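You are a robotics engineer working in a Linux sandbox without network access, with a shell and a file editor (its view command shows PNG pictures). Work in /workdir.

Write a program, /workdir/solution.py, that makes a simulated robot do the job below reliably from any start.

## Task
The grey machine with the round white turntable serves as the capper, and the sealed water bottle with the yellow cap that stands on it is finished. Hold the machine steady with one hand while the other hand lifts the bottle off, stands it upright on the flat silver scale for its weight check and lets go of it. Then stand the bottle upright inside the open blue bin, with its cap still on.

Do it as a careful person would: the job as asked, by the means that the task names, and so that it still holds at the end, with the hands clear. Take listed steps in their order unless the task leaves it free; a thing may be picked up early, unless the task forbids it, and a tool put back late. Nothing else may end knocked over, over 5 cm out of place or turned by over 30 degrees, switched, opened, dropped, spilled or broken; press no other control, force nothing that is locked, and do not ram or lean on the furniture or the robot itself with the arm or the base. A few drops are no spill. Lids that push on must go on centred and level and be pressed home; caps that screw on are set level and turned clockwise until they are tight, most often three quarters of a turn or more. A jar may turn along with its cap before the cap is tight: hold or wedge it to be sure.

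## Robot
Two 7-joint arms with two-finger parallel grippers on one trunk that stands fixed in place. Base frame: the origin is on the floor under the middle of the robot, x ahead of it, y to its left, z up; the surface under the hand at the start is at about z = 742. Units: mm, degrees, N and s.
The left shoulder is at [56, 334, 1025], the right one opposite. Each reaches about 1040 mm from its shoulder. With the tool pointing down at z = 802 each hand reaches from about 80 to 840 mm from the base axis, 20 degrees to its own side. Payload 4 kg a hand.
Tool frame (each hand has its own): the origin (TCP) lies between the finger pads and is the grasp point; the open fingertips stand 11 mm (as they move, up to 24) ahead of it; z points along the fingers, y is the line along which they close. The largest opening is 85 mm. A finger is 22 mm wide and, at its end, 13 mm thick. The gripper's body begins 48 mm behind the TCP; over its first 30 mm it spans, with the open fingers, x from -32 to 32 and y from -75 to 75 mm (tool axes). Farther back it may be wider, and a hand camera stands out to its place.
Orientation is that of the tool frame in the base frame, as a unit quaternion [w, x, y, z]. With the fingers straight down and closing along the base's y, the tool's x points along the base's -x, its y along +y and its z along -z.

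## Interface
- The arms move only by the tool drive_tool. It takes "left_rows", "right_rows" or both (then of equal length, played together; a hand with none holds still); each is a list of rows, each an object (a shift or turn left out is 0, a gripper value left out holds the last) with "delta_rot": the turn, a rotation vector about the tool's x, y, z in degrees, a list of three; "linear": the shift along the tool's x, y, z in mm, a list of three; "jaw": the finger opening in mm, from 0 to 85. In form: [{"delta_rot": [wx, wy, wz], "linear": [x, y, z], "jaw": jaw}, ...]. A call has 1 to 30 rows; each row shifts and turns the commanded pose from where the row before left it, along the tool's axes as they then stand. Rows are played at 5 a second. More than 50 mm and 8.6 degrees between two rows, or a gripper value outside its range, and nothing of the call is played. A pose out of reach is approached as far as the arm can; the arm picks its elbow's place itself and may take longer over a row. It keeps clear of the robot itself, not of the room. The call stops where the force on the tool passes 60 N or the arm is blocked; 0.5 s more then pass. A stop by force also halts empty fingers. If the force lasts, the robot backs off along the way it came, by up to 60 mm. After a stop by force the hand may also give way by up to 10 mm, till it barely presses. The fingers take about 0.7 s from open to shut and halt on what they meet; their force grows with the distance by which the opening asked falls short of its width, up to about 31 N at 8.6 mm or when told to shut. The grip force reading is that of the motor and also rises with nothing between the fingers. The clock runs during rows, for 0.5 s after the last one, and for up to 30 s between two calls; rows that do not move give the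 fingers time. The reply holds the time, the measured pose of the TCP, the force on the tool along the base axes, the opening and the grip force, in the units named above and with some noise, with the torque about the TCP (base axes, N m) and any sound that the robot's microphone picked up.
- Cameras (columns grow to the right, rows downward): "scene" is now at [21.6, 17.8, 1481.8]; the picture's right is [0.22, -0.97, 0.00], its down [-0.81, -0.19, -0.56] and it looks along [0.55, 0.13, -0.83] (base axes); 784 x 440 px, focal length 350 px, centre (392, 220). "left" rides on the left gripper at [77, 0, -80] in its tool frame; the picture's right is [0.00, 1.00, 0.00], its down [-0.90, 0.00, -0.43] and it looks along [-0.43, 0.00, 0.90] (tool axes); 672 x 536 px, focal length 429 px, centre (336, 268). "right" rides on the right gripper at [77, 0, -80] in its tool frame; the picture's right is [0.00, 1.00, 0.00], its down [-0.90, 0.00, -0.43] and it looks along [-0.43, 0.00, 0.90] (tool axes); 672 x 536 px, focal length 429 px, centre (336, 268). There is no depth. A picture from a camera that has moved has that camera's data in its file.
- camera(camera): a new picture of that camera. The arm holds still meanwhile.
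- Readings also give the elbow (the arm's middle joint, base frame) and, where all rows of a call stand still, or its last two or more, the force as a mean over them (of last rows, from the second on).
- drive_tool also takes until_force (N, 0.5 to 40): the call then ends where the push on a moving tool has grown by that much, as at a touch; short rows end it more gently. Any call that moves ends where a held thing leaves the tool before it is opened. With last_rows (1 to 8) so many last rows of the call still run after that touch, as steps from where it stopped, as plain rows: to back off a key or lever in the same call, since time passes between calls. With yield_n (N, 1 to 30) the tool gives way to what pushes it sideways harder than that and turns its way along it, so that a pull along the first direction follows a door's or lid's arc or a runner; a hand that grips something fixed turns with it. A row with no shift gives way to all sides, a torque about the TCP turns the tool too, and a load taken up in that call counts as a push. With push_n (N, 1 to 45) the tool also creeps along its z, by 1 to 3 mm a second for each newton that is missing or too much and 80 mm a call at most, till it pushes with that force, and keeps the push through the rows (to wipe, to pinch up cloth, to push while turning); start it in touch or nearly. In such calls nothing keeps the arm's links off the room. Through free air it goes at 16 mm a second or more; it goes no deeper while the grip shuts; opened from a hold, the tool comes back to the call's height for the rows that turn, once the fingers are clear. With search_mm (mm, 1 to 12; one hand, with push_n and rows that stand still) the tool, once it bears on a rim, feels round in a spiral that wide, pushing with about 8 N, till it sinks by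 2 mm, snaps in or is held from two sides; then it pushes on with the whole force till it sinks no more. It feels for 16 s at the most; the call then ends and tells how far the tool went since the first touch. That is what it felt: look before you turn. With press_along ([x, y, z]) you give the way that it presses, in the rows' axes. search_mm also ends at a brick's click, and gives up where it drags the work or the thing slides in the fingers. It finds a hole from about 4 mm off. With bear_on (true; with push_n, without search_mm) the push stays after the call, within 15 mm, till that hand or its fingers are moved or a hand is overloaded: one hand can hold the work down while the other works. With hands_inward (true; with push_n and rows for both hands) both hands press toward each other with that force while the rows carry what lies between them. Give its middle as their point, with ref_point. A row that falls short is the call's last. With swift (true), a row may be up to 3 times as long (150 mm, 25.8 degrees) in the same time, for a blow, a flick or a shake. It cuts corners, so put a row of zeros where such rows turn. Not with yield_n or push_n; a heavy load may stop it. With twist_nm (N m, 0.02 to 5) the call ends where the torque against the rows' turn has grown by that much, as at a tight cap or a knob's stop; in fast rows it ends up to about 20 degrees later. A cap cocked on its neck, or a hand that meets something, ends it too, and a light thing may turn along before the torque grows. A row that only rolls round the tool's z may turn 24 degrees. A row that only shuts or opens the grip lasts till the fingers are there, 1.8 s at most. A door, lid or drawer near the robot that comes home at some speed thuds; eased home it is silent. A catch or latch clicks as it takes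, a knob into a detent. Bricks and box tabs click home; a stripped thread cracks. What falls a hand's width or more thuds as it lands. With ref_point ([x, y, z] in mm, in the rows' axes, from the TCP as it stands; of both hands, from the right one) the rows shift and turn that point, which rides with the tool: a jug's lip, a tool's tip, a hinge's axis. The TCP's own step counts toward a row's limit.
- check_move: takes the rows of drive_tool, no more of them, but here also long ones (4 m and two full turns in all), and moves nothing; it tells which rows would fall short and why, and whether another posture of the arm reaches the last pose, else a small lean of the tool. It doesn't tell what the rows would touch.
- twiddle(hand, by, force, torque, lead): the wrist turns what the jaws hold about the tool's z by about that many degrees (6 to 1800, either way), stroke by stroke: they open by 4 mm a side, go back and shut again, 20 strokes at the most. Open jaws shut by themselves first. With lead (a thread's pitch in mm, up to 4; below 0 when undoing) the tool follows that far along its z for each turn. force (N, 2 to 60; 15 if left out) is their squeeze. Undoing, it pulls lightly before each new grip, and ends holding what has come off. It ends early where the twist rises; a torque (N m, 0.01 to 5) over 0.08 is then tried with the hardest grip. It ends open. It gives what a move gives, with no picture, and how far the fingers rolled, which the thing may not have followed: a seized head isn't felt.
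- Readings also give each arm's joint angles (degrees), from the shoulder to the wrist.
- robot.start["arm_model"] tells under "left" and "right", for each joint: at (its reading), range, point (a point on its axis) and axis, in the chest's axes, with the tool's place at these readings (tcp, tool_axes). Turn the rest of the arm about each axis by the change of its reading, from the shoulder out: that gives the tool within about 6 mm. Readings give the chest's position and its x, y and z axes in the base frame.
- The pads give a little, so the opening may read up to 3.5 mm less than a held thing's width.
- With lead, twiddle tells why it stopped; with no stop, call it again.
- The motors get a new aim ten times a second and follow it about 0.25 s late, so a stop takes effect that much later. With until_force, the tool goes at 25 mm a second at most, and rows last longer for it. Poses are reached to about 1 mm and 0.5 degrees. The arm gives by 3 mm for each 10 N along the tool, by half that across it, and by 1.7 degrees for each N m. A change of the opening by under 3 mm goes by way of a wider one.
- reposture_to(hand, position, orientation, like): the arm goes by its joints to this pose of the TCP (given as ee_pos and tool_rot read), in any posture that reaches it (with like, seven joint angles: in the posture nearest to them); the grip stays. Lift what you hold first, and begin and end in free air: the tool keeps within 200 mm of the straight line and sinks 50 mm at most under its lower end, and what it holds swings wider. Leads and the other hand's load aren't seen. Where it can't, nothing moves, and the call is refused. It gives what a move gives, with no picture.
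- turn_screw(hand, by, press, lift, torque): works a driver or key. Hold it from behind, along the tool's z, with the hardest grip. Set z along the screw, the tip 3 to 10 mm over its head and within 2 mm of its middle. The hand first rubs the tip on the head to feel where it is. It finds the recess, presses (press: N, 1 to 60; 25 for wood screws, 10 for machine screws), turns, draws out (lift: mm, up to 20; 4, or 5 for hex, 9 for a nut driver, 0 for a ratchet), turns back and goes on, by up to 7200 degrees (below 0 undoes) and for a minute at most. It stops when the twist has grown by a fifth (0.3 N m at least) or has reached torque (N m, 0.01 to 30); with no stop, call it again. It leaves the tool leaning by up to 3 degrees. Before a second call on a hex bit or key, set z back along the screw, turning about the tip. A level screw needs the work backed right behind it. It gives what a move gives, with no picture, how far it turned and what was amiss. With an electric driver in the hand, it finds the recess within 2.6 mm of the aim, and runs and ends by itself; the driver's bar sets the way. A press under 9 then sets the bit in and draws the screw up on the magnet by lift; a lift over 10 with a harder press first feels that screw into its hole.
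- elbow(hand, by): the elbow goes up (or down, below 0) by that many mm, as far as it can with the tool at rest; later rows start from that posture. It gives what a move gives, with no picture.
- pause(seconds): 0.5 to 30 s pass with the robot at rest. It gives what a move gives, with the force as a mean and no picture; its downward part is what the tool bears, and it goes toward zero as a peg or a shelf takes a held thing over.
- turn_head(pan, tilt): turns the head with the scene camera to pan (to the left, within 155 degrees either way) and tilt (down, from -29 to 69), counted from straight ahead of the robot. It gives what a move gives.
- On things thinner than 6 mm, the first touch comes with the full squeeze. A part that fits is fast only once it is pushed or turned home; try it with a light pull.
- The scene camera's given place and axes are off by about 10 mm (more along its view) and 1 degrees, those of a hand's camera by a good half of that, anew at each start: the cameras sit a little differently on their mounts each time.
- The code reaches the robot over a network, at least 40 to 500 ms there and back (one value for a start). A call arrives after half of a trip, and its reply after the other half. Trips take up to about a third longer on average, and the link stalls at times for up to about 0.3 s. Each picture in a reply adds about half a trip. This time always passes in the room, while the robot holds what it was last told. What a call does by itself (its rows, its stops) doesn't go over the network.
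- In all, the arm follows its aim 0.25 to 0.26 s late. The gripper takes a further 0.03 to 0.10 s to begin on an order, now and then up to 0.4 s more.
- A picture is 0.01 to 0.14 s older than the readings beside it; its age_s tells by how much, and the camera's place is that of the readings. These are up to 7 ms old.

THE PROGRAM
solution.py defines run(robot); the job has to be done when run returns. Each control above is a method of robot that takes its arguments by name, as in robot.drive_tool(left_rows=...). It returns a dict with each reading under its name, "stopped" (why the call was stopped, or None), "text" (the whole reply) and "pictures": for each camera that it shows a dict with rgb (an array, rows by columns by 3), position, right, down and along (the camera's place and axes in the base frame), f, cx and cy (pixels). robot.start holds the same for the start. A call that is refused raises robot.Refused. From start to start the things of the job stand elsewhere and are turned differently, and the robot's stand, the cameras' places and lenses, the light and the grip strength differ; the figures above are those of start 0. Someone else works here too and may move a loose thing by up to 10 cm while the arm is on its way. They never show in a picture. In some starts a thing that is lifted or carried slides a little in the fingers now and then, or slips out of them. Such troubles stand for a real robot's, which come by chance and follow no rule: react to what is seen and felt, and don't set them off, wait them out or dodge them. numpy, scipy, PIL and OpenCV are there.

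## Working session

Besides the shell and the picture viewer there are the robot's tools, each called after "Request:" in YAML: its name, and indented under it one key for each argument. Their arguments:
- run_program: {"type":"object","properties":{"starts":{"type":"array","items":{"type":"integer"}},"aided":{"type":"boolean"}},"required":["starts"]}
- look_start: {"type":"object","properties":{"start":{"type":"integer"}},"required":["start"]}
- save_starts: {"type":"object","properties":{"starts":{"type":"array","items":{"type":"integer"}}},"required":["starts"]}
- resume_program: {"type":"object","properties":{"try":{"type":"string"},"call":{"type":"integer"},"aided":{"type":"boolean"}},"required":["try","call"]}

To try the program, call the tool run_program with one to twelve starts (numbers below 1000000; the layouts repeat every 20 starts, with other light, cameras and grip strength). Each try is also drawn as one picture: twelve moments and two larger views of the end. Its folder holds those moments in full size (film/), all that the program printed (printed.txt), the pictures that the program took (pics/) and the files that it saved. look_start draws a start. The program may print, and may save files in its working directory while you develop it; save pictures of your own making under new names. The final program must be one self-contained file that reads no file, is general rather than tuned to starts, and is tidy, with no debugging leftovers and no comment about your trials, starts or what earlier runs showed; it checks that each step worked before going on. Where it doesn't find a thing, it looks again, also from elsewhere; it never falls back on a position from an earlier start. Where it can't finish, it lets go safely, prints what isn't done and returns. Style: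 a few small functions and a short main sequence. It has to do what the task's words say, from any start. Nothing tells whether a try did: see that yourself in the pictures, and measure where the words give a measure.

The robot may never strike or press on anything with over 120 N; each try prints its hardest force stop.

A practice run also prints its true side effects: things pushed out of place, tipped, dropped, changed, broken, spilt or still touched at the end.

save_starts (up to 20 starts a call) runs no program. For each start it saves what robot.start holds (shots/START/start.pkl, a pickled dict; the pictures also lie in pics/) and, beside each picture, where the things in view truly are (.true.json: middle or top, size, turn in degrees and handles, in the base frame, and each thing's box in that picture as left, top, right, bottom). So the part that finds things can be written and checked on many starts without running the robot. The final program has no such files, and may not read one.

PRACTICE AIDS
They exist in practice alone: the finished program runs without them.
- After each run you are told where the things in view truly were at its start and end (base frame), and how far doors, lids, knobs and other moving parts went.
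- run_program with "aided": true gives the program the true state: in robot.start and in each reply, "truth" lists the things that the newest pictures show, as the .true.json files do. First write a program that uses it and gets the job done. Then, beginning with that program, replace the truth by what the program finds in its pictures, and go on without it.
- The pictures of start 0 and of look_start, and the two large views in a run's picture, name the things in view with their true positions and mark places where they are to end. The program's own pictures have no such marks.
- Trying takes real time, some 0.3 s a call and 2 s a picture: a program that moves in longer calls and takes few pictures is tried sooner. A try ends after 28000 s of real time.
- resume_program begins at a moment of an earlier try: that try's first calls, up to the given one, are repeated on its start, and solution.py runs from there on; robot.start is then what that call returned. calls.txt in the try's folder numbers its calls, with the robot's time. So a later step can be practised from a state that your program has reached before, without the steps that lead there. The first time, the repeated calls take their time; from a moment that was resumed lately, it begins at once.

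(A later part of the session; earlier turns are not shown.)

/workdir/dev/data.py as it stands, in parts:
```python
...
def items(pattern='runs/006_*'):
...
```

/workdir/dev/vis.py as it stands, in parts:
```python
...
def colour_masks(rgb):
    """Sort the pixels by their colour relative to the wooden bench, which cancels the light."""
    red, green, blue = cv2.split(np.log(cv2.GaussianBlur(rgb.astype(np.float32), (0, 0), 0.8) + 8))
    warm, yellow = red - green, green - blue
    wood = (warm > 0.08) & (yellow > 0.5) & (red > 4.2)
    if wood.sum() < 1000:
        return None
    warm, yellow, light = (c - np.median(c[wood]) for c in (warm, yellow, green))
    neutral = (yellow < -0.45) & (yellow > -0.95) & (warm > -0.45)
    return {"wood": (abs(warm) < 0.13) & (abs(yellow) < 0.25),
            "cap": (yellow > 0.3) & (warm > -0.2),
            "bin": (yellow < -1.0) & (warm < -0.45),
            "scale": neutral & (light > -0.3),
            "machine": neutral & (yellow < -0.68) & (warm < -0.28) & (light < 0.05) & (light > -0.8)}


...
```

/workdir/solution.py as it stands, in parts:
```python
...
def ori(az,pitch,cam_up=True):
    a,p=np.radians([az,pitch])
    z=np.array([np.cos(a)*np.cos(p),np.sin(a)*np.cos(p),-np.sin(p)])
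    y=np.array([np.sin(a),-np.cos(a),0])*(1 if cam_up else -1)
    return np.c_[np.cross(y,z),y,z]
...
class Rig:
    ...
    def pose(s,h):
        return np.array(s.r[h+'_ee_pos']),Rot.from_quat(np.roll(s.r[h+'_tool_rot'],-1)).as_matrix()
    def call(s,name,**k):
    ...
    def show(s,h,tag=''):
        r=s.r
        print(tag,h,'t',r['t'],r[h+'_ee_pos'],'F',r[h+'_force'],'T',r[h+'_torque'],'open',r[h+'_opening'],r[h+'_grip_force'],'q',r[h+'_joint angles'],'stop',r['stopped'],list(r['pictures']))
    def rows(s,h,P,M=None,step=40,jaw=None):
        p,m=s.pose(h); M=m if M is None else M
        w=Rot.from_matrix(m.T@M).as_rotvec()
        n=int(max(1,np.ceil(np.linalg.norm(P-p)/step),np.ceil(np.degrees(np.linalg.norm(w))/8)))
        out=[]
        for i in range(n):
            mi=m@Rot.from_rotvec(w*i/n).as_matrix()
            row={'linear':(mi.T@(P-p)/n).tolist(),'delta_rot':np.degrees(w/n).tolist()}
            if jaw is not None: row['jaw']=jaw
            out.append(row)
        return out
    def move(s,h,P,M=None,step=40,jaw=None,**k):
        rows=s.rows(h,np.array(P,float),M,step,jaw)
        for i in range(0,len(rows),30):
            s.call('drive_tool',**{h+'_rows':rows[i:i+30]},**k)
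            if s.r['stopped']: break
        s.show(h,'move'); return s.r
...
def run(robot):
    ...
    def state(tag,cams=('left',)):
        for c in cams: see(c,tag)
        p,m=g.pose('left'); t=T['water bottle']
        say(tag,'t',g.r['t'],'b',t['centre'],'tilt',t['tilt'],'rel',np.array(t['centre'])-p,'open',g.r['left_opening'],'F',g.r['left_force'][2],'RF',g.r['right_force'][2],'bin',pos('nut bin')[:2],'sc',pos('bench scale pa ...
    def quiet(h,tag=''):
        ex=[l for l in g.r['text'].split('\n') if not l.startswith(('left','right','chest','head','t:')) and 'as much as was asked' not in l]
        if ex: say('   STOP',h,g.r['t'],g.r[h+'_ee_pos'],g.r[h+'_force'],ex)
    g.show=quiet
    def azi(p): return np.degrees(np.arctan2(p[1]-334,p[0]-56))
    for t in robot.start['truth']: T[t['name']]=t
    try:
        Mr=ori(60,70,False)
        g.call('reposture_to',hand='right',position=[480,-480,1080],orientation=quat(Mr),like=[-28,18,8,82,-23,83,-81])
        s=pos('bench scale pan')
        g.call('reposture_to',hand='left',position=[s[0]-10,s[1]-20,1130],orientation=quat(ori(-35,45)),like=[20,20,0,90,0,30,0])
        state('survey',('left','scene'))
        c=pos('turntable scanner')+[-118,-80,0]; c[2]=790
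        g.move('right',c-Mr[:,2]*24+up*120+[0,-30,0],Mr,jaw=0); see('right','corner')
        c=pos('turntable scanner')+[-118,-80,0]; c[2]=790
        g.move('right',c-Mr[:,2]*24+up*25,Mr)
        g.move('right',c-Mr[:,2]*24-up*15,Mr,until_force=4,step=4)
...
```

View /workdir/dev/a.png

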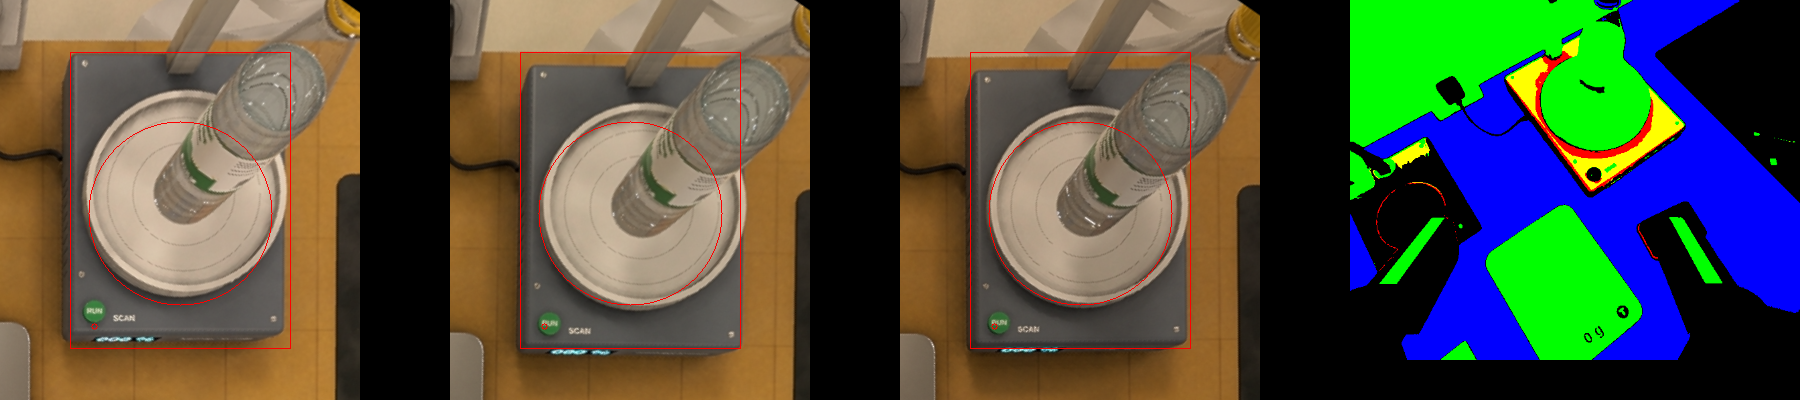

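```bash
cd /workdir; cat > dev/main.py <<'E'
"""Hold the capper steady, stand its bottle on the scale, then stand the bottle in the blue bin.

The right hand presses on a free corner of the capper; the left hand carries the bottle by its cap.
Lengths are in mm, angles in degrees, and places in the base frame.
"""
import cv2
import numpy as np
from scipy.spatial.transform import Rotation

UP = np.array([0.0, 0.0, 1.0])
BENCH = 740.0
LEFT_SHOULDER = np.array([56.0, 334.0, 1025.0])
HAND_LENGTH = 310.0                       # from the wrist to the TCP
CAMERA_MOUNT = np.array([77.0, 0.0, -80.0])
CAMERA_DIP = 25.5                         # a hand camera looks this much below its tool
OPEN = 85.0

SIZE = {"machine": (280, 220, 50), "scale": (220, 170, 18), "bin": (235, 150, 125)}
DECK = {"machine": 59, "scale": 18, "bin": 4}       # height at which the bottle stands there
RIM = {"machine": 72, "scale": 18, "bin": 125}      # height that its foot has to clear there
GOOD_FIT = {"machine": 0.3, "scale": 0.8, "bin": 0.5}
BOTTLE_HEIGHT, CAP_WIDTH = 217.0, 32.0
GRIP_HEIGHT = BOTTLE_HEIGHT - 16
SIDE_PITCH = 17
STANDOFF = 90.0

CELL = 4.0                                # the bench is searched on a grid of such cells
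GRID = np.dstack(np.meshgrid(np.arange(50, 1200, CELL), np.arange(-600, 800, CELL)))


class Trouble(Exception):
    """A step did not work."""


# ---------------------------------------------------------------- geometry

def flat(angle):
    return np.array([np.cos(np.radians(angle)), np.sin(np.radians(angle))])


def aim(heading, pitch):
    """Tool axes (columns) for pointing that way and that far down, with the camera on top."""
    z = np.r_[flat(heading) * flat(pitch)[0], -flat(pitch)[1]]
    y = np.r_[flat(heading - 90), 0]
    return np.column_stack([np.cross(y, z), y, z])


def wrist_reach(point, heading, pitch):
    return np.linalg.norm(point - HAND_LENGTH * aim(heading, pitch)[:, 2] - LEFT_SHOULDER)


def heading_to(point, pitch):
    """Point away from the left shoulder, but aside where the wrist would come too close to it."""
    straight = np.degrees(np.arctan2(point[1] - LEFT_SHOULDER[1], point[0] - LEFT_SHOULDER[0]))
    for heading in straight - np.arange(0, 90, 10):
        if wrist_reach(point - STANDOFF * aim(heading, pitch)[:, 2], heading, pitch) > 280:
            break
    return heading


def pitch_at(spot):
    """The steepest grasp with which the left hand can lift the bottle high there, else the side one."""
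    high = np.r_[spot[:2], BENCH + RIM["bin"] + 30 + GRIP_HEIGHT]
    steep = [p for p in (78, 70, 60) if wrist_reach(high, heading_to(high, p), p) < 720]
    return steep[0] if steep else SIDE_PITCH


# ---------------------------------------------------------------- vision

def colour_masks(rgb):
    """Sort the pixels by their colour relative to the wooden bench, which cancels the light."""
    red, green, blue = cv2.split(np.log(cv2.GaussianBlur(rgb.astype(np.float32), (0, 0), 0.8) + 8))
    warm, yellow = red - green, green - blue
    wood = (warm > 0.08) & (yellow > 0.5) & (red > 4.2)
    if wood.sum() < 1000:
        raise Trouble("the bench is not in view")
    warm, yellow, light = (c - np.percentile(c[wood], 40) for c in (warm, yellow, green))
    grey = (yellow < -0.45) & (yellow > -0.95) & (warm > -0.45)
    return {"wood": (abs(warm) < 0.13) & (abs(yellow) < 0.25),
            "cap": (yellow > 0.3) & (warm > -0.2),
            "bin": (yellow < -1.0) & (warm < -0.45),
            "scale": grey & (light > -0.3),
            "machine": grey & (yellow < -0.67) & (warm < -0.27) & (light < 0.08) & (light > -0.8)}


def projection(picture):
    """The matrix that turns a direction from the camera into a pixel."""
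    lens = np.array([[picture["f"], 0, picture["cx"]], [0, picture["f"], picture["cy"]], [0, 0, 1]])
    return lens @ np.array([picture["right"], picture["down"], picture["along"]])


def outline(eye, size, spot, yaw, half=75):
    """The cells around the spot that a box standing there hides from the eye."""
    foot = np.array([a * size[0] * flat(yaw) + b * size[1] * flat(yaw + 90)
                     for a in (-0.5, 0.5) for b in (-0.5, 0.5)])
    top = foot + (foot + spot - eye[:2]) * size[2] / (eye[2] - BENCH - size[2])
    hull = cv2.convexHull(np.round(16 * (np.vstack([foot, top]) / CELL + half)).astype(np.int32))
    return cv2.fillConvexPoly(np.zeros((2 * half + 1,) * 2, np.float32), hull, 1.0, shift=4)


def fit_box(picture, name, spot, radius):
    """Spot and yaw at which the thing's outline best covers its colour; None if none does."""
    masks, eye = colour_masks(picture["rgb"]), picture["position"]
    plane = np.column_stack([[CELL, 0, 0], [0, CELL, 0], np.r_[GRID[0, 0], BENCH] - eye])
    evidence = cv2.warpPerspective(masks[name].astype(np.float32) - masks["wood"], projection(picture) @ plane,
                                   GRID.shape[1::-1], flags=cv2.WARP_INVERSE_MAP | cv2.INTER_LINEAR)
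    allowed = (abs(GRID - spot) <= radius).all(axis=2)
    yaw = 0
    for turns in (range(-90, 90, 15), range(-12, 13, 3)):
        fits = []
        for angle in yaw + np.array(turns):
            inside = outline(eye, SIZE[name], spot, angle)
            border = cv2.dilate(inside, np.ones((11, 11))) - inside
            weights = inside / inside.sum() - 0.5 * border / border.sum()
            score = cv2.filter2D(evidence, -1, weights, borderType=cv2.BORDER_CONSTANT)[allowed]
            fits.append((score.max(), angle, score.argmax()))
        best, yaw, cell = max(fits)
        spot = GRID[allowed][cell]
    return (spot, (yaw + 90) % 180 - 90) if best > GOOD_FIT[name] else None


def cap_sightings(picture):
    """For each round yellow patch, where it would be if it were as wide as the cap."""
    mask = cv2.morphologyEx(colour_masks(picture["rgb"])["cap"].astype(np.uint8), cv2.MORPH_OPEN, np.ones((5, 5)))
    to_ray = np.linalg.inv(projection(picture))
    return [picture["position"] + to_ray @ [x + w / 2, y + w / 2, 1] * picture["f"] * CAP_WIDTH / (w + 3)
            for x, y, w, h, area in cv2.connectedComponentsWithStats(mask)[2][1:]
            if w > 18 and 0.6 < h / w < 1.5 and area > 0.6 * w * h and y > 0 and 0 < x < mask.shape[1] - w]


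# ---------------------------------------------------------------- the robot and what it knows

class Rig:
    def __init__(self, robot):
        self.robot, self.state = robot, dict(robot.start)
        self.places = {}                  # name: (spot, yaw)
        self.scene_error = np.zeros(2)
        self.cap = None                   # where the top of the cap was last seen
        self.held = None                  # where the cap sat in the left hand when it was gripped

    def call(self, control, **arguments):
        self.state.update(getattr(self.robot, control)(**arguments))
        return self.state["stopped"]

    def picture(self, camera):
        return self.robot.camera(camera=camera)["pictures"][camera]

    def pose(self, hand="left"):
        turn = Rotation.from_quat(np.roll(self.state[hand + "_tool_rot"], -1))
        return np.array(self.state[hand + "_ee_pos"]), turn.as_matrix()

    def force(self, hand="left"):
        """The mean upward force on the resting tool."""
        self.call("pause", seconds=1)
        return self.state[hand + "_force"][2]

    def grip(self, opening, hand="left"):
        self.call("drive_tool", **{hand + "_rows": [{"jaw": opening}]})

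    def drive(self, goal, axes=None, hand="left", step=40, **options):
        """Go along a straight line; returns why the robot stopped early, if it did."""
        here, now = self.pose(hand)
        turn = Rotation.from_matrix(now.T @ (now if axes is None else axes)).as_rotvec(degrees=True)
        count = int(max(np.linalg.norm(goal - here) / step, np.linalg.norm(turn) / 6)) + 1
        rows = []
        for _ in range(count):
            rows.append({"linear": (now.T @ (goal - here) / count).tolist(), "delta_rot": (turn / count).tolist()})
            now = now @ Rotation.from_rotvec(turn / count, degrees=True).as_matrix()
        for first in range(0, count, 30):
            stopped = self.call("drive_tool", **{hand + "_rows": rows[first:first + 30]}, **options)
            if hand == "left" and self.held is not None and self.state["left_opening"] < CAP_WIDTH / 2:
                self.held = None
                raise Trouble("the bottle slipped out of the fingers")
            if stopped:
                return stopped
        return None

    def move(self, goal, axes=None, hand="left", step=40):
        """Go through free air, and make sure of arriving."""
        for _ in range(2):
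            stopped = self.drive(goal, axes, hand, step)
            if stopped:
                break
            if np.linalg.norm(self.pose(hand)[0] - goal) < 10:
                return
        raise Trouble(f"the {hand} hand did not get to {np.round(goal)}: {stopped or 'out of reach'}")

    def locate(self, name, camera):
        """Update a thing's place from a new picture; says whether it was seen."""
        spot, radius = (self.places[name][0], 150) if name in self.places else ([620, 50], [370, 550])
        error = self.scene_error if camera == "scene" else 0
        fit = fit_box(self.picture(camera), name, np.add(spot, error), radius)
        if fit is not None:
            self.places[name] = (fit[0] - error, fit[1])
        return fit is not None

    def support(self, point, margin=0):
        """The thing that the point lies over, at least the margin from its edges; None for the bench."""
        for name, (spot, yaw) in self.places.items():
            offset = np.array([flat(yaw), flat(yaw + 90)]) @ (point[:2] - spot)
            if (abs(offset) < np.array(SIZE[name][:2]) / 2 - margin).all():
                return name
        return None

    def see_cap(self):
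        """The top of the cap as the left camera sees it now, if the bottle stands upright in view."""
        picture, caps = self.picture("left"), []
        eye = picture["position"]
        for rough in cap_sightings(picture):
            top = BENCH + DECK.get(self.support(rough), 0) + BOTTLE_HEIGHT
            stretch = (top - 5 - eye[2]) / (rough[2] - eye[2])
            if 0.8 < stretch < 1.25:
                caps.append(np.r_[(eye + stretch * (rough - eye))[:2], top])
        return min(caps, key=lambda cap: np.linalg.norm(cap - self.cap), default=None)

    def cap_in_hand(self):
        """Where the cap is between the left fingers, in the tool's frame."""
        here, axes = self.pose()
        near = [axes.T @ (p - here) for p in cap_sightings(self.picture("left")) if np.linalg.norm(p - here) < 60]
        return min(near, key=np.linalg.norm, default=None)


# ---------------------------------------------------------------- looking

def park(rig, hand):
    """Take a hand up and out of the scene camera's way, with its camera turned outward."""
    spot, axes, joints = {"left": ([450, 330, 1150], aim(-20, 78), [0, 0, 0, 85, 0, 80, 20]),
                          "right": ([480, -480, 1080], aim(240, 110), [-28, 18, 8, 82, -23, 83, -81])}[hand]
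    quaternion = np.roll(Rotation.from_matrix(axes).as_quat(), 1).tolist()
    if rig.call("reposture_to", hand=hand, position=spot, orientation=quaternion, like=joints):
        raise Trouble(f"the {hand} arm was stopped on its way aside")


def look_over(rig, spot):
    """Bring the left camera above a spot, with the hand higher than anything near it."""
    pitch = max(pitch_at(spot), 35)
    heading = heading_to(np.r_[spot[:2], BENCH + 390], pitch)
    axes = aim(heading, pitch)
    eye = spot[:2] - flat(heading) * 360 / np.tan(np.radians(pitch + CAMERA_DIP))
    rig.move(np.r_[eye - (axes @ CAMERA_MOUNT)[:2], BENCH + 390], axes)


def inspect(rig, name):
    """Locate a thing with the left camera, from one side after another if need be."""
    for aside in ([0, 0], [-60, 80], [-60, -80]):
        look_over(rig, rig.places[name][0] + aside)
        if rig.locate(name, "left"):
            return
    raise Trouble(f"the {name} is not to be seen")


def survey(rig):
    """Find the machine, the scale and the bin, and learn by how much the scene camera is off."""
    park(rig, "right")
    park(rig, "left")
    for pan in (10, 35, -20, 10):
        rig.call("turn_head", pan=pan, tilt=52)
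        if all([name in rig.places or rig.locate(name, "scene") for name in SIZE]) and pan == 10:
            break
    for name in SIZE:
        if name not in rig.places:
            raise Trouble(f"the {name} was not found")
    inspect(rig, "scale")
    close = rig.places["scale"]
    if rig.locate("scale", "scene") and np.linalg.norm(rig.places["scale"][0] - close[0]) < 60:
        rig.scene_error = rig.places["scale"][0] - close[0]
    rig.places["scale"] = close
    for name in ("machine", "bin"):
        rig.places[name] = (rig.places[name][0] - rig.scene_error, rig.places[name][1])
    rig.cap = np.r_[rig.places["machine"][0], BENCH + DECK["machine"] + BOTTLE_HEIGHT]


def find_bottle(rig):
    """Look for the upright bottle where it was last, then over the machine, the scale and the bin."""
    for spot in [rig.cap[:2]] + [place[0] for place in rig.places.values()]:
        look_over(rig, spot)
        cap = rig.see_cap()
        if cap is not None:
            rig.cap = cap
            return
    raise Trouble("the bottle is not to be seen standing upright")


def sight_cap(rig, heading, pitch):
    """Look at the cap from two sides and return the camera's error, which turns with the hand."""
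    grip_point, seen = rig.cap - (BOTTLE_HEIGHT - GRIP_HEIGHT) * UP, []
    for side in (heading - 40, heading):
        rig.move(grip_point - STANDOFF * aim(side, pitch)[:, 2], aim(side, pitch))
        cap = rig.see_cap()
        if cap is None or np.linalg.norm(cap - rig.cap) > 35:
            raise Trouble("the bottle is no longer where it was")
        seen.append(cap)
    error = complex(*(seen[1] - seen[0])[:2]) / (1 - complex(*flat(-40)))
    if abs(error) > 22:
        raise Trouble("the bottle moved between two looks")
    error = np.array([error.real, error.imag, 0])
    rig.cap = seen[1] - error
    return error


# ---------------------------------------------------------------- handling

def free_corner(rig):
    """Where the shut right fingers rest on the machine: at the front right, away from its key."""
    spot, yaw = rig.places["machine"]
    return np.r_[spot - 110 * flat(yaw) - 80 * flat(yaw + 90), BENCH + SIZE["machine"][2] + 26] - [4, 7, 0]


def hold_machine(rig):
    """Press down on the machine's housing with the right hand, and keep pressing."""
    axes = aim(240, 110)
    rig.grip(0, "right")
    for aside in ([0, -30, 120], [-30, -60, 160], [-50, -20, 160]):
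        rig.move(free_corner(rig) + aside, axes, "right")
        if not rig.locate("machine", "right"):
            continue
        corner = free_corner(rig)
        rig.move(corner + 35 * UP, axes, "right")
        rig.drive(corner - 12 * UP, axes, "right", step=4, until_force=4)
        if abs(rig.pose("right")[0][2] - corner[2]) < 6:
            rig.call("drive_tool", right_rows=[{}] * 5, push_n=10, bear_on=True, press_along=(-axes.T @ UP).tolist())
            if rig.state["right_force"][2] > 5:
                return
        rig.move(rig.pose("right")[0] + 60 * UP, axes, "right")
    raise Trouble("the right hand found no hold on the machine")


def release_machine(rig):
    rig.move(rig.pose("right")[0] + 120 * UP, hand="right")
    rig.move(np.array([480.0, -480.0, 1080.0]), hand="right")


def pick_bottle(rig):
    """Grip the cap and lift the bottle just clear; returns the pitch of the grasp."""
    pitch = pitch_at(rig.cap)
    heading = heading_to(rig.cap, pitch)
    axes = aim(heading, pitch)
    error = sight_cap(rig, heading, pitch)
    grip_point = rig.cap - (BOTTLE_HEIGHT - GRIP_HEIGHT) * UP - np.r_[4 * axes[:2, 2], 0]
    for gap in (45, 0):
        rig.move(grip_point - gap * axes[:, 2], axes, step=15)
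        cap = rig.see_cap()
        if cap is None or np.linalg.norm(cap - error - rig.cap) > 12:
            raise Trouble("the bottle is no longer where it was")
    if rig.support(rig.cap) == "machine" and rig.force("right") < 3:
        hold_machine(rig)
    empty = rig.force()
    rig.grip(0)
    if abs(rig.state["left_opening"] - CAP_WIDTH) > 5:
        raise Trouble("the fingers did not close on the cap")
    rig.held = rig.cap_in_hand()
    if rig.held is None:
        raise Trouble("the cap is not to be seen between the fingers")
    if pitch == SIDE_PITCH:               # the stretched arm is too weak at the shoulder: lift from the wrist
        raised = aim(heading, pitch - 4)
        rig.drive(rig.pose()[0] + HAND_LENGTH * (raised - axes)[:, 2] + 6 * UP, raised, step=8)
    else:
        rig.drive(rig.pose()[0] + 25 * UP, step=8)
    if empty - rig.force() < 2:
        raise Trouble("the hand does not feel the bottle's weight")
    return pitch


def hang(rig):
    """How far the bottle's foot is below the TCP, with what it has slid in the fingers."""
    now = rig.cap_in_hand()
    slid = 15 if now is None else (rig.pose()[1] @ (rig.held - now))[2]
    return GRIP_HEIGHT + max(slid, 0)


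def standing_spot(rig, target):
    """The middle of the bin, or of the part of the scale behind its display and key."""
    spot, yaw = rig.places[target]
    return spot + (18 * flat(yaw) if target == "scale" else 0)


def carry_over(rig, target, pitch):
    """Carry the bottle over the target, following it if it has been moved meanwhile."""
    clearance = BENCH + max(RIM[target], RIM.get(rig.support(rig.cap), 0)) + 15
    for _ in range(4):
        spot, here = standing_spot(rig, target), rig.pose()[0]
        height = clearance + hang(rig)
        if height > here[2] + 15:
            rig.move(np.r_[here[:2], height], step=25)
        goal = np.r_[spot, height]
        rig.cap = goal
        rig.move(goal, aim(heading_to(goal, pitch), pitch), step=25)
        cameras = ("left", "scene") if target == "bin" else ("scene",)
        if any(rig.locate(target, camera) for camera in cameras):
            if np.linalg.norm(standing_spot(rig, target) - spot) < 10:
                return
    raise Trouble(f"the {target} is not to be seen at rest under the bottle")


def set_down(rig, level):
    """Lower the bottle until something bears it, and let go if that is at the given level."""
    rest = np.r_[rig.pose()[0][:2], level + hang(rig)]
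    for _ in range(2):
        touched = rig.drive(rest - 15 * UP, step=5, until_force=3)
        if touched and abs(rig.pose()[0][2] - rest[2]) < 15:
            rig.cap = np.r_[rest[:2], level + BOTTLE_HEIGHT]
            let_go(rig)
            return True
    return False


def let_go(rig):
    """Open the left hand and draw it back and up from where the cap is."""
    rig.held = None
    rig.grip(OPEN)
    here, axes = rig.pose()
    if here[2] < BENCH + 350:
        rig.drive(here - 60 * axes[:, 2] + 30 * UP, step=25)


def place_bottle(rig, target, pitch):
    for _ in range(3):
        carry_over(rig, target, pitch)
        if set_down(rig, BENCH + DECK[target]):
            return
    raise Trouble(f"the bottle does not come to rest on the {target}")


def put_away_safely(rig):
    """Stand a held bottle on whatever is under it, and free the left hand."""
    if rig.held is not None:
        here = rig.pose()[0]
        rig.drive(np.r_[here[:2], BENCH + GRIP_HEIGHT - 10], step=5, until_force=3)
    let_go(rig)


def bring_bottle(rig, target):
    """Move the bottle to the target, starting over from where it stands if anything goes wrong."""
    for _ in range(5):
        try:
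            find_bottle(rig)
            place_bottle(rig, target, pick_bottle(rig))
            find_bottle(rig)
            rig.locate(target, "left")
            if rig.support(rig.cap, margin=30) == target:
                return
            raise Trouble(f"the bottle does not stand well on the {target}")
        except Trouble as trouble:
            print(f"On the way to the {target}: {trouble}.")
            put_away_safely(rig)
    raise Trouble("it failed five times")


def weigh_bottle(rig):
    bring_bottle(rig, "scale")
    rig.call("pause", seconds=2)


def pack_bottle(rig):
    rig.locate("bin", "scene")
    bring_bottle(rig, "bin")


def run(robot):
    rig = Rig(robot)
    steps = [("find the things", survey),
             ("hold the machine", hold_machine),
             ("stand the bottle on the scale", weigh_bottle),
             ("let go of the machine", release_machine),
             ("stand the bottle in the bin", pack_bottle)]
    for done, (_, step) in enumerate(steps):
        try:
            step(rig)
        except (Trouble, robot.Refused) as trouble:
            print(f"Not done ({trouble}): " + "; ".join(name for name, _ in steps[done:]) + ".")
            put_away_safely(rig)
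            rig.drive(rig.pose("right")[0] + 60 * UP, hand="right")
            return
    print("Done: the bottle was weighed and stands in the bin.")
E
cat > dev/wrap.py <<'E'


import pickle as _pk, time as _tm
_run = run
class _Log:
    def __init__(s, robot): s._r=robot; s.start=robot.start; s.Refused=robot.Refused; s.log=[]; s.last=dict(robot.start)
    def __getattr__(s, n):
        def f(**k):
            r=getattr(s._r,n)(**k); s.last={**s.last,**r}; s.log.append((n,k,s.last)); return r
        return f
_out=[]
def _trace(obj,name):
    fn=getattr(obj,name) if not isinstance(obj,dict) else obj[name]
    def g(*a,**k):
        r=fn(*a,**k); rig=a[0]
        with np.printoptions(precision=1,suppress=True):
            T={t['name']:t for t in rig.robot.last.get('truth',[])}
            extra=''
            if name=='locate':
                t=T.get({'machine':'turntable scanner','scale':'bench scale','bin':'nut bin'}[a[1]],{})
                extra=f"{rig.places.get(a[1])} true {t.get('centre')} {t.get('yaw')}"
            if name in('see_cap','sight_cap','hang'): extra=f"cap {rig.cap} true {T.get('lid',{}).get('centre')} tcp {rig.pose()[0]}"
            _out.append(f"{rig.state['t']} #{len(rig.robot.log)} {name}{a[1:]} -> {r} {extra}".replace('array','').replace('np.float64','').replace('np.int64',''))
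        return r
    if isinstance(obj,dict): obj[name]=g
    else: setattr(obj,name,g)
for _n in ('locate','see_cap','force'): _trace(Rig,_n)
for _n in ('sight_cap','hang','set_down','pick_bottle'): _trace(globals(),_n)
def run(robot):
    L=_Log(robot)
    try: _run(L)
    finally:
        _pk.dump(L.log,open('log.pkl','wb')); open('out.txt','w').write('\n'.join(_out)+'\n')
E
cat dev/main.py dev/wrap.py > solution.py; python3 -c "
import sys; sys.path.insert(0,'dev')
from main import *; from lib0 import ori
print(aim(240,110)-ori(60,70,False), aim(-30,25)-ori(-30,25))
for p in [(860,-200),(810,-100),(653,30),(603,130),(720,-20),(300,393),(328,56)]:
    P=np.r_[p,960]; print(p,pitch_at(P),heading_to(P,pitch_at(P)),heading_to(P,17))
"
```

```text
[[ 0. -0.  0.]
 [-0. -0. -0.]
 [ 0.  0. -0.]] [[ 0.  0.  0.]
 [ 0.  0.  0.]
 [-0.  0.  0.]]
(860, -200) 17 -33.5912817971182 -33.5912817971182
(810, -100) 17 -29.924593731447825 -29.924593731447825
(653, 30) 78 -26.98577363832195 -26.98577363832195
(603, 130) 78 -20.452664815409246 -50.45266481540925
(720, -20) 60 -28.063528871586822 -28.063528871586822
(300, 393) 78 13.593386358635243 -36.40661364136476
(328, 56) 78 -45.6250200740175 -95.6250200740175
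```

Request:
run_program:
  starts: [41,43]
  aided: true

```text
start 41: the program ran to its end; ended at 81 s after 48 calls; force stops 0; side effects: none; picture: runs/008_start41/film.png
truly, at the start (base frame, mm): turntable scanner middle [873.0, -200.0, 874.0], turned 180.0 degrees; water bottle middle [860.0, -200.0, 906.0], turned 180.0 degrees; bench scale pan top [653.0, 30.0, 758.0], turned -90.0 degrees; parts bin top [349.0, 79.0, 744.0], turned 94.0 degrees; nut bin middle [349.0, 79.0, 802.0], turned 94.0 degrees; bench scale tare button middle [549.0, -25.0, 759.0], slid to -0.0 (shut 0.0, open 2.0); pad of test slips middle [615.0, 260.0, 744.0], turned -88.0 degrees; bench scale middle [635.0, 30.0, 749.0], turned -90.0 degrees; bench sponge middle [600.0, -170.0, 756.0]; gauge plunger middle [875.0, 175.0, 1063.0], slid to -0.0 (shut 0.0, open 85.0)
truly, at the end (base frame, mm): turntable scanner middle [873.0, -200.0, 874.0], turned 180.0 degrees; water bottle middle [860.0, -200.0, 906.0], turned 180.0 degrees; bench scale pan top [653.0, 30.0, 758.0], turned -90.0 degrees; parts bin top [349.0, 79.0, 744.0], turned 94.0 degrees; scanner platter middle [860.0, -200.0, 796.0], turned to 0.0 degrees (shut 0.0, open 360.0); scanner run key middle [747.0, -114.0, 791.0], slid to -0.0 (shut 0.0, open 2.0); lid middle [860.0, -200.0, 1009.0], turned 180.0 degrees; gauge plunger middle [875.0, 175.0, 1063.0], slid to -0.0 (shut 0.0, open 85.0); bench sponge middle [600.0, -170.0, 756.0]; barrel plug middle [633.0, -443.0, 745.0], turned -138.0 degrees; lens flap middle [969.0, -200.0, 945.0], turned to 0.6 degrees (shut 0.0, open 120.0); flat plug middle [578.0, -425.0, 745.0], turned -124.0 degrees; force gauge middle [895.0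, 175.0, 871.0], turned 180.0 degrees; bench scale middle [635.0, 30.0, 749.0], turned -90.0 degrees; turntable scanner cord middle [960.0, -25.0, 752.0]; turntable scanner plug middle [1014.0, 5.0, 825.0], turned -90.0 degrees
truly, parts that move: bench scale tare button slides from 0 (shut) to 2 (open) mm: -0 at the start, -0 to -0 on the way, -0 at the end; gauge plunger slides from 0 (shut) to 85 (open) mm: -0 at the start, -0 to -0 on the way, -0 at the end; scanner run key slides from 0 (shut) to 2 (open) mm: -0 at the start, -0 to -0 on the way, -0 at the end; gauge zero key slides from 0 (shut) to 2 (open) mm: -0 at the start, -0 to -0 on the way, -0 at the end; lens flap turns from 0 (shut) to 120 (open) degrees: 0 at the start, 0 to 0.6 on the way, 0.6 at the end; scanner platter turns from 0 (shut) to 360 (open) degrees: -0 at the start, -0 to -0 on the way, 0 at the end
On the way to the scale: the bottle is no longer where it was.
On the way to the scale: the bottle is no longer where it was.
On the way to the scale: the bottle is no longer where it was.
On the way to the scale: the bottle is no longer where it was.
On the way to the scale: the bottle is no longer where it was.
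Not done (it failed five times): stand the bottle on the scale; let go of the machine; stand the bottle in the bin.

start 43: the program ran to its end; ended at 81 s after 48 calls; force stops 0; side effects: none; picture: runs/008_start43/film.png
truly, at the start (base frame, mm): turntable scanner middle [823.0, -100.0, 874.0], turned 180.0 degrees; water bottle middle [810.0, -100.0, 906.0], turned 180.0 degrees; bench scale pan top [603.0, 130.0, 758.0], turned -90.0 degrees; parts bin top [337.0, 196.0, 744.0], turned 5.0 degrees; nut bin middle [337.0, 196.0, 802.0], turned 5.0 degrees; pad of test slips middle [565.0, 360.0, 744.0], turned -88.0 degrees; bench scale middle [585.0, 130.0, 749.0], turned -90.0 degrees; bench scale tare button middle [499.0, 75.0, 759.0], slid to -0.0 (shut 0.0, open 2.0); gauge plunger middle [825.0, 275.0, 1063.0], slid to -0.0 (shut 0.0, open 85.0); bench sponge middle [550.0, -70.0, 756.0]; lid middle [810.0, -100.0, 1009.0], turned 180.0 degrees; gauge zero key middle [759.0, 215.0, 761.0], slid to -0.0 (shut 0.0, open 2.0); gauge power key middle [759.0, 335.0, 761.0], slid to -0.0 (shut 0.0, open 2.0); batch slip middle [570.0, 510.0, 740.0]; flat plug middle [528.0, -325.0, 745.0], turned -124.0 degrees; scanner run key middle [697.0, -14.0, 791.0], slid to -0.0 (shut 0.0, open 2.0)
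truly, at the end (base frame, mm): turntable scanner middle [823.0, -100.0, 874.0], turned 180.0 degrees; water bottle middle [810.0, -100.0, 906.0], turned 180.0 degrees; bench scale pan top [603.0, 130.0, 758.0], turned -90.0 degrees; parts bin top [337.0, 196.0, 744.0], turned 5.0 degrees; scanner platter middle [810.0, -100.0, 796.0], turned to 0.0 degrees (shut 0.0, open 360.0); scanner run key middle [697.0, -14.0, 791.0], slid to -0.0 (shut 0.0, open 2.0); lid middle [810.0, -100.0, 1009.0], turned 180.0 degrees; gauge plunger middle [825.0, 275.0, 1063.0], slid to -0.0 (shut 0.0, open 85.0); bench sponge middle [550.0, -70.0, 756.0]; lens flap middle [919.0, -100.0, 944.0], turned to 0.6 degrees (shut 0.0, open 120.0); barrel plug middle [583.0, -343.0, 745.0], turned -138.0 degrees; flat plug middle [528.0, -325.0, 745.0], turned -124.0 degrees; turntable scanner cord middle [910.0, 75.0, 752.0]; bench scale tare button middle [499.0, 75.0, 759.0], slid to -0.0 (shut 0.0, open 2.0); bench scale middle [585.0, 130.0, 749.0], turned -90.0 degrees; force gauge middle [845.0, 275.0, 871.0], turned 180.0 degrees
truly, parts that move: bench scale tare button slides from 0 (shut) to 2 (open) mm: -0 at the start, -0 to -0 on the way, -0 at the end; gauge plunger slides from 0 (shut) to 85 (open) mm: -0 at the start, -0 to -0 on the way, -0 at the end; gauge zero key slides from 0 (shut) to 2 (open) mm: -0 at the start, -0 to -0 on the way, -0 at the end; gauge power key slides from 0 (shut) to 2 (open) mm: -0 at the start, -0 to -0 on the way, -0 at the end; scanner run key slides from 0 (shut) to 2 (open) mm: -0 at the start, -0 to -0 on the way, -0 at the end; scanner platter turns from 0 (shut) to 360 (open) degrees: -0 at the start, -0 to -0 on the way, 0 at the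 end; lens flap turns from 0 (shut) to 120 (open) degrees: 0 at the start, 0 to 0.6 on the way, 0.6 at the end
On the way to the scale: the bottle is no longer where it was.
On the way to the scale: the bottle is no longer where it was.
On the way to the scale: the bottle is no longer where it was.
On the way to the scale: the bottle is no longer where it was.
On the way to the scale: the bottle is no longer where it was.
Not done (it failed five times): stand the bottle on the scale; let go of the machine; stand the bottle in the bin.
```

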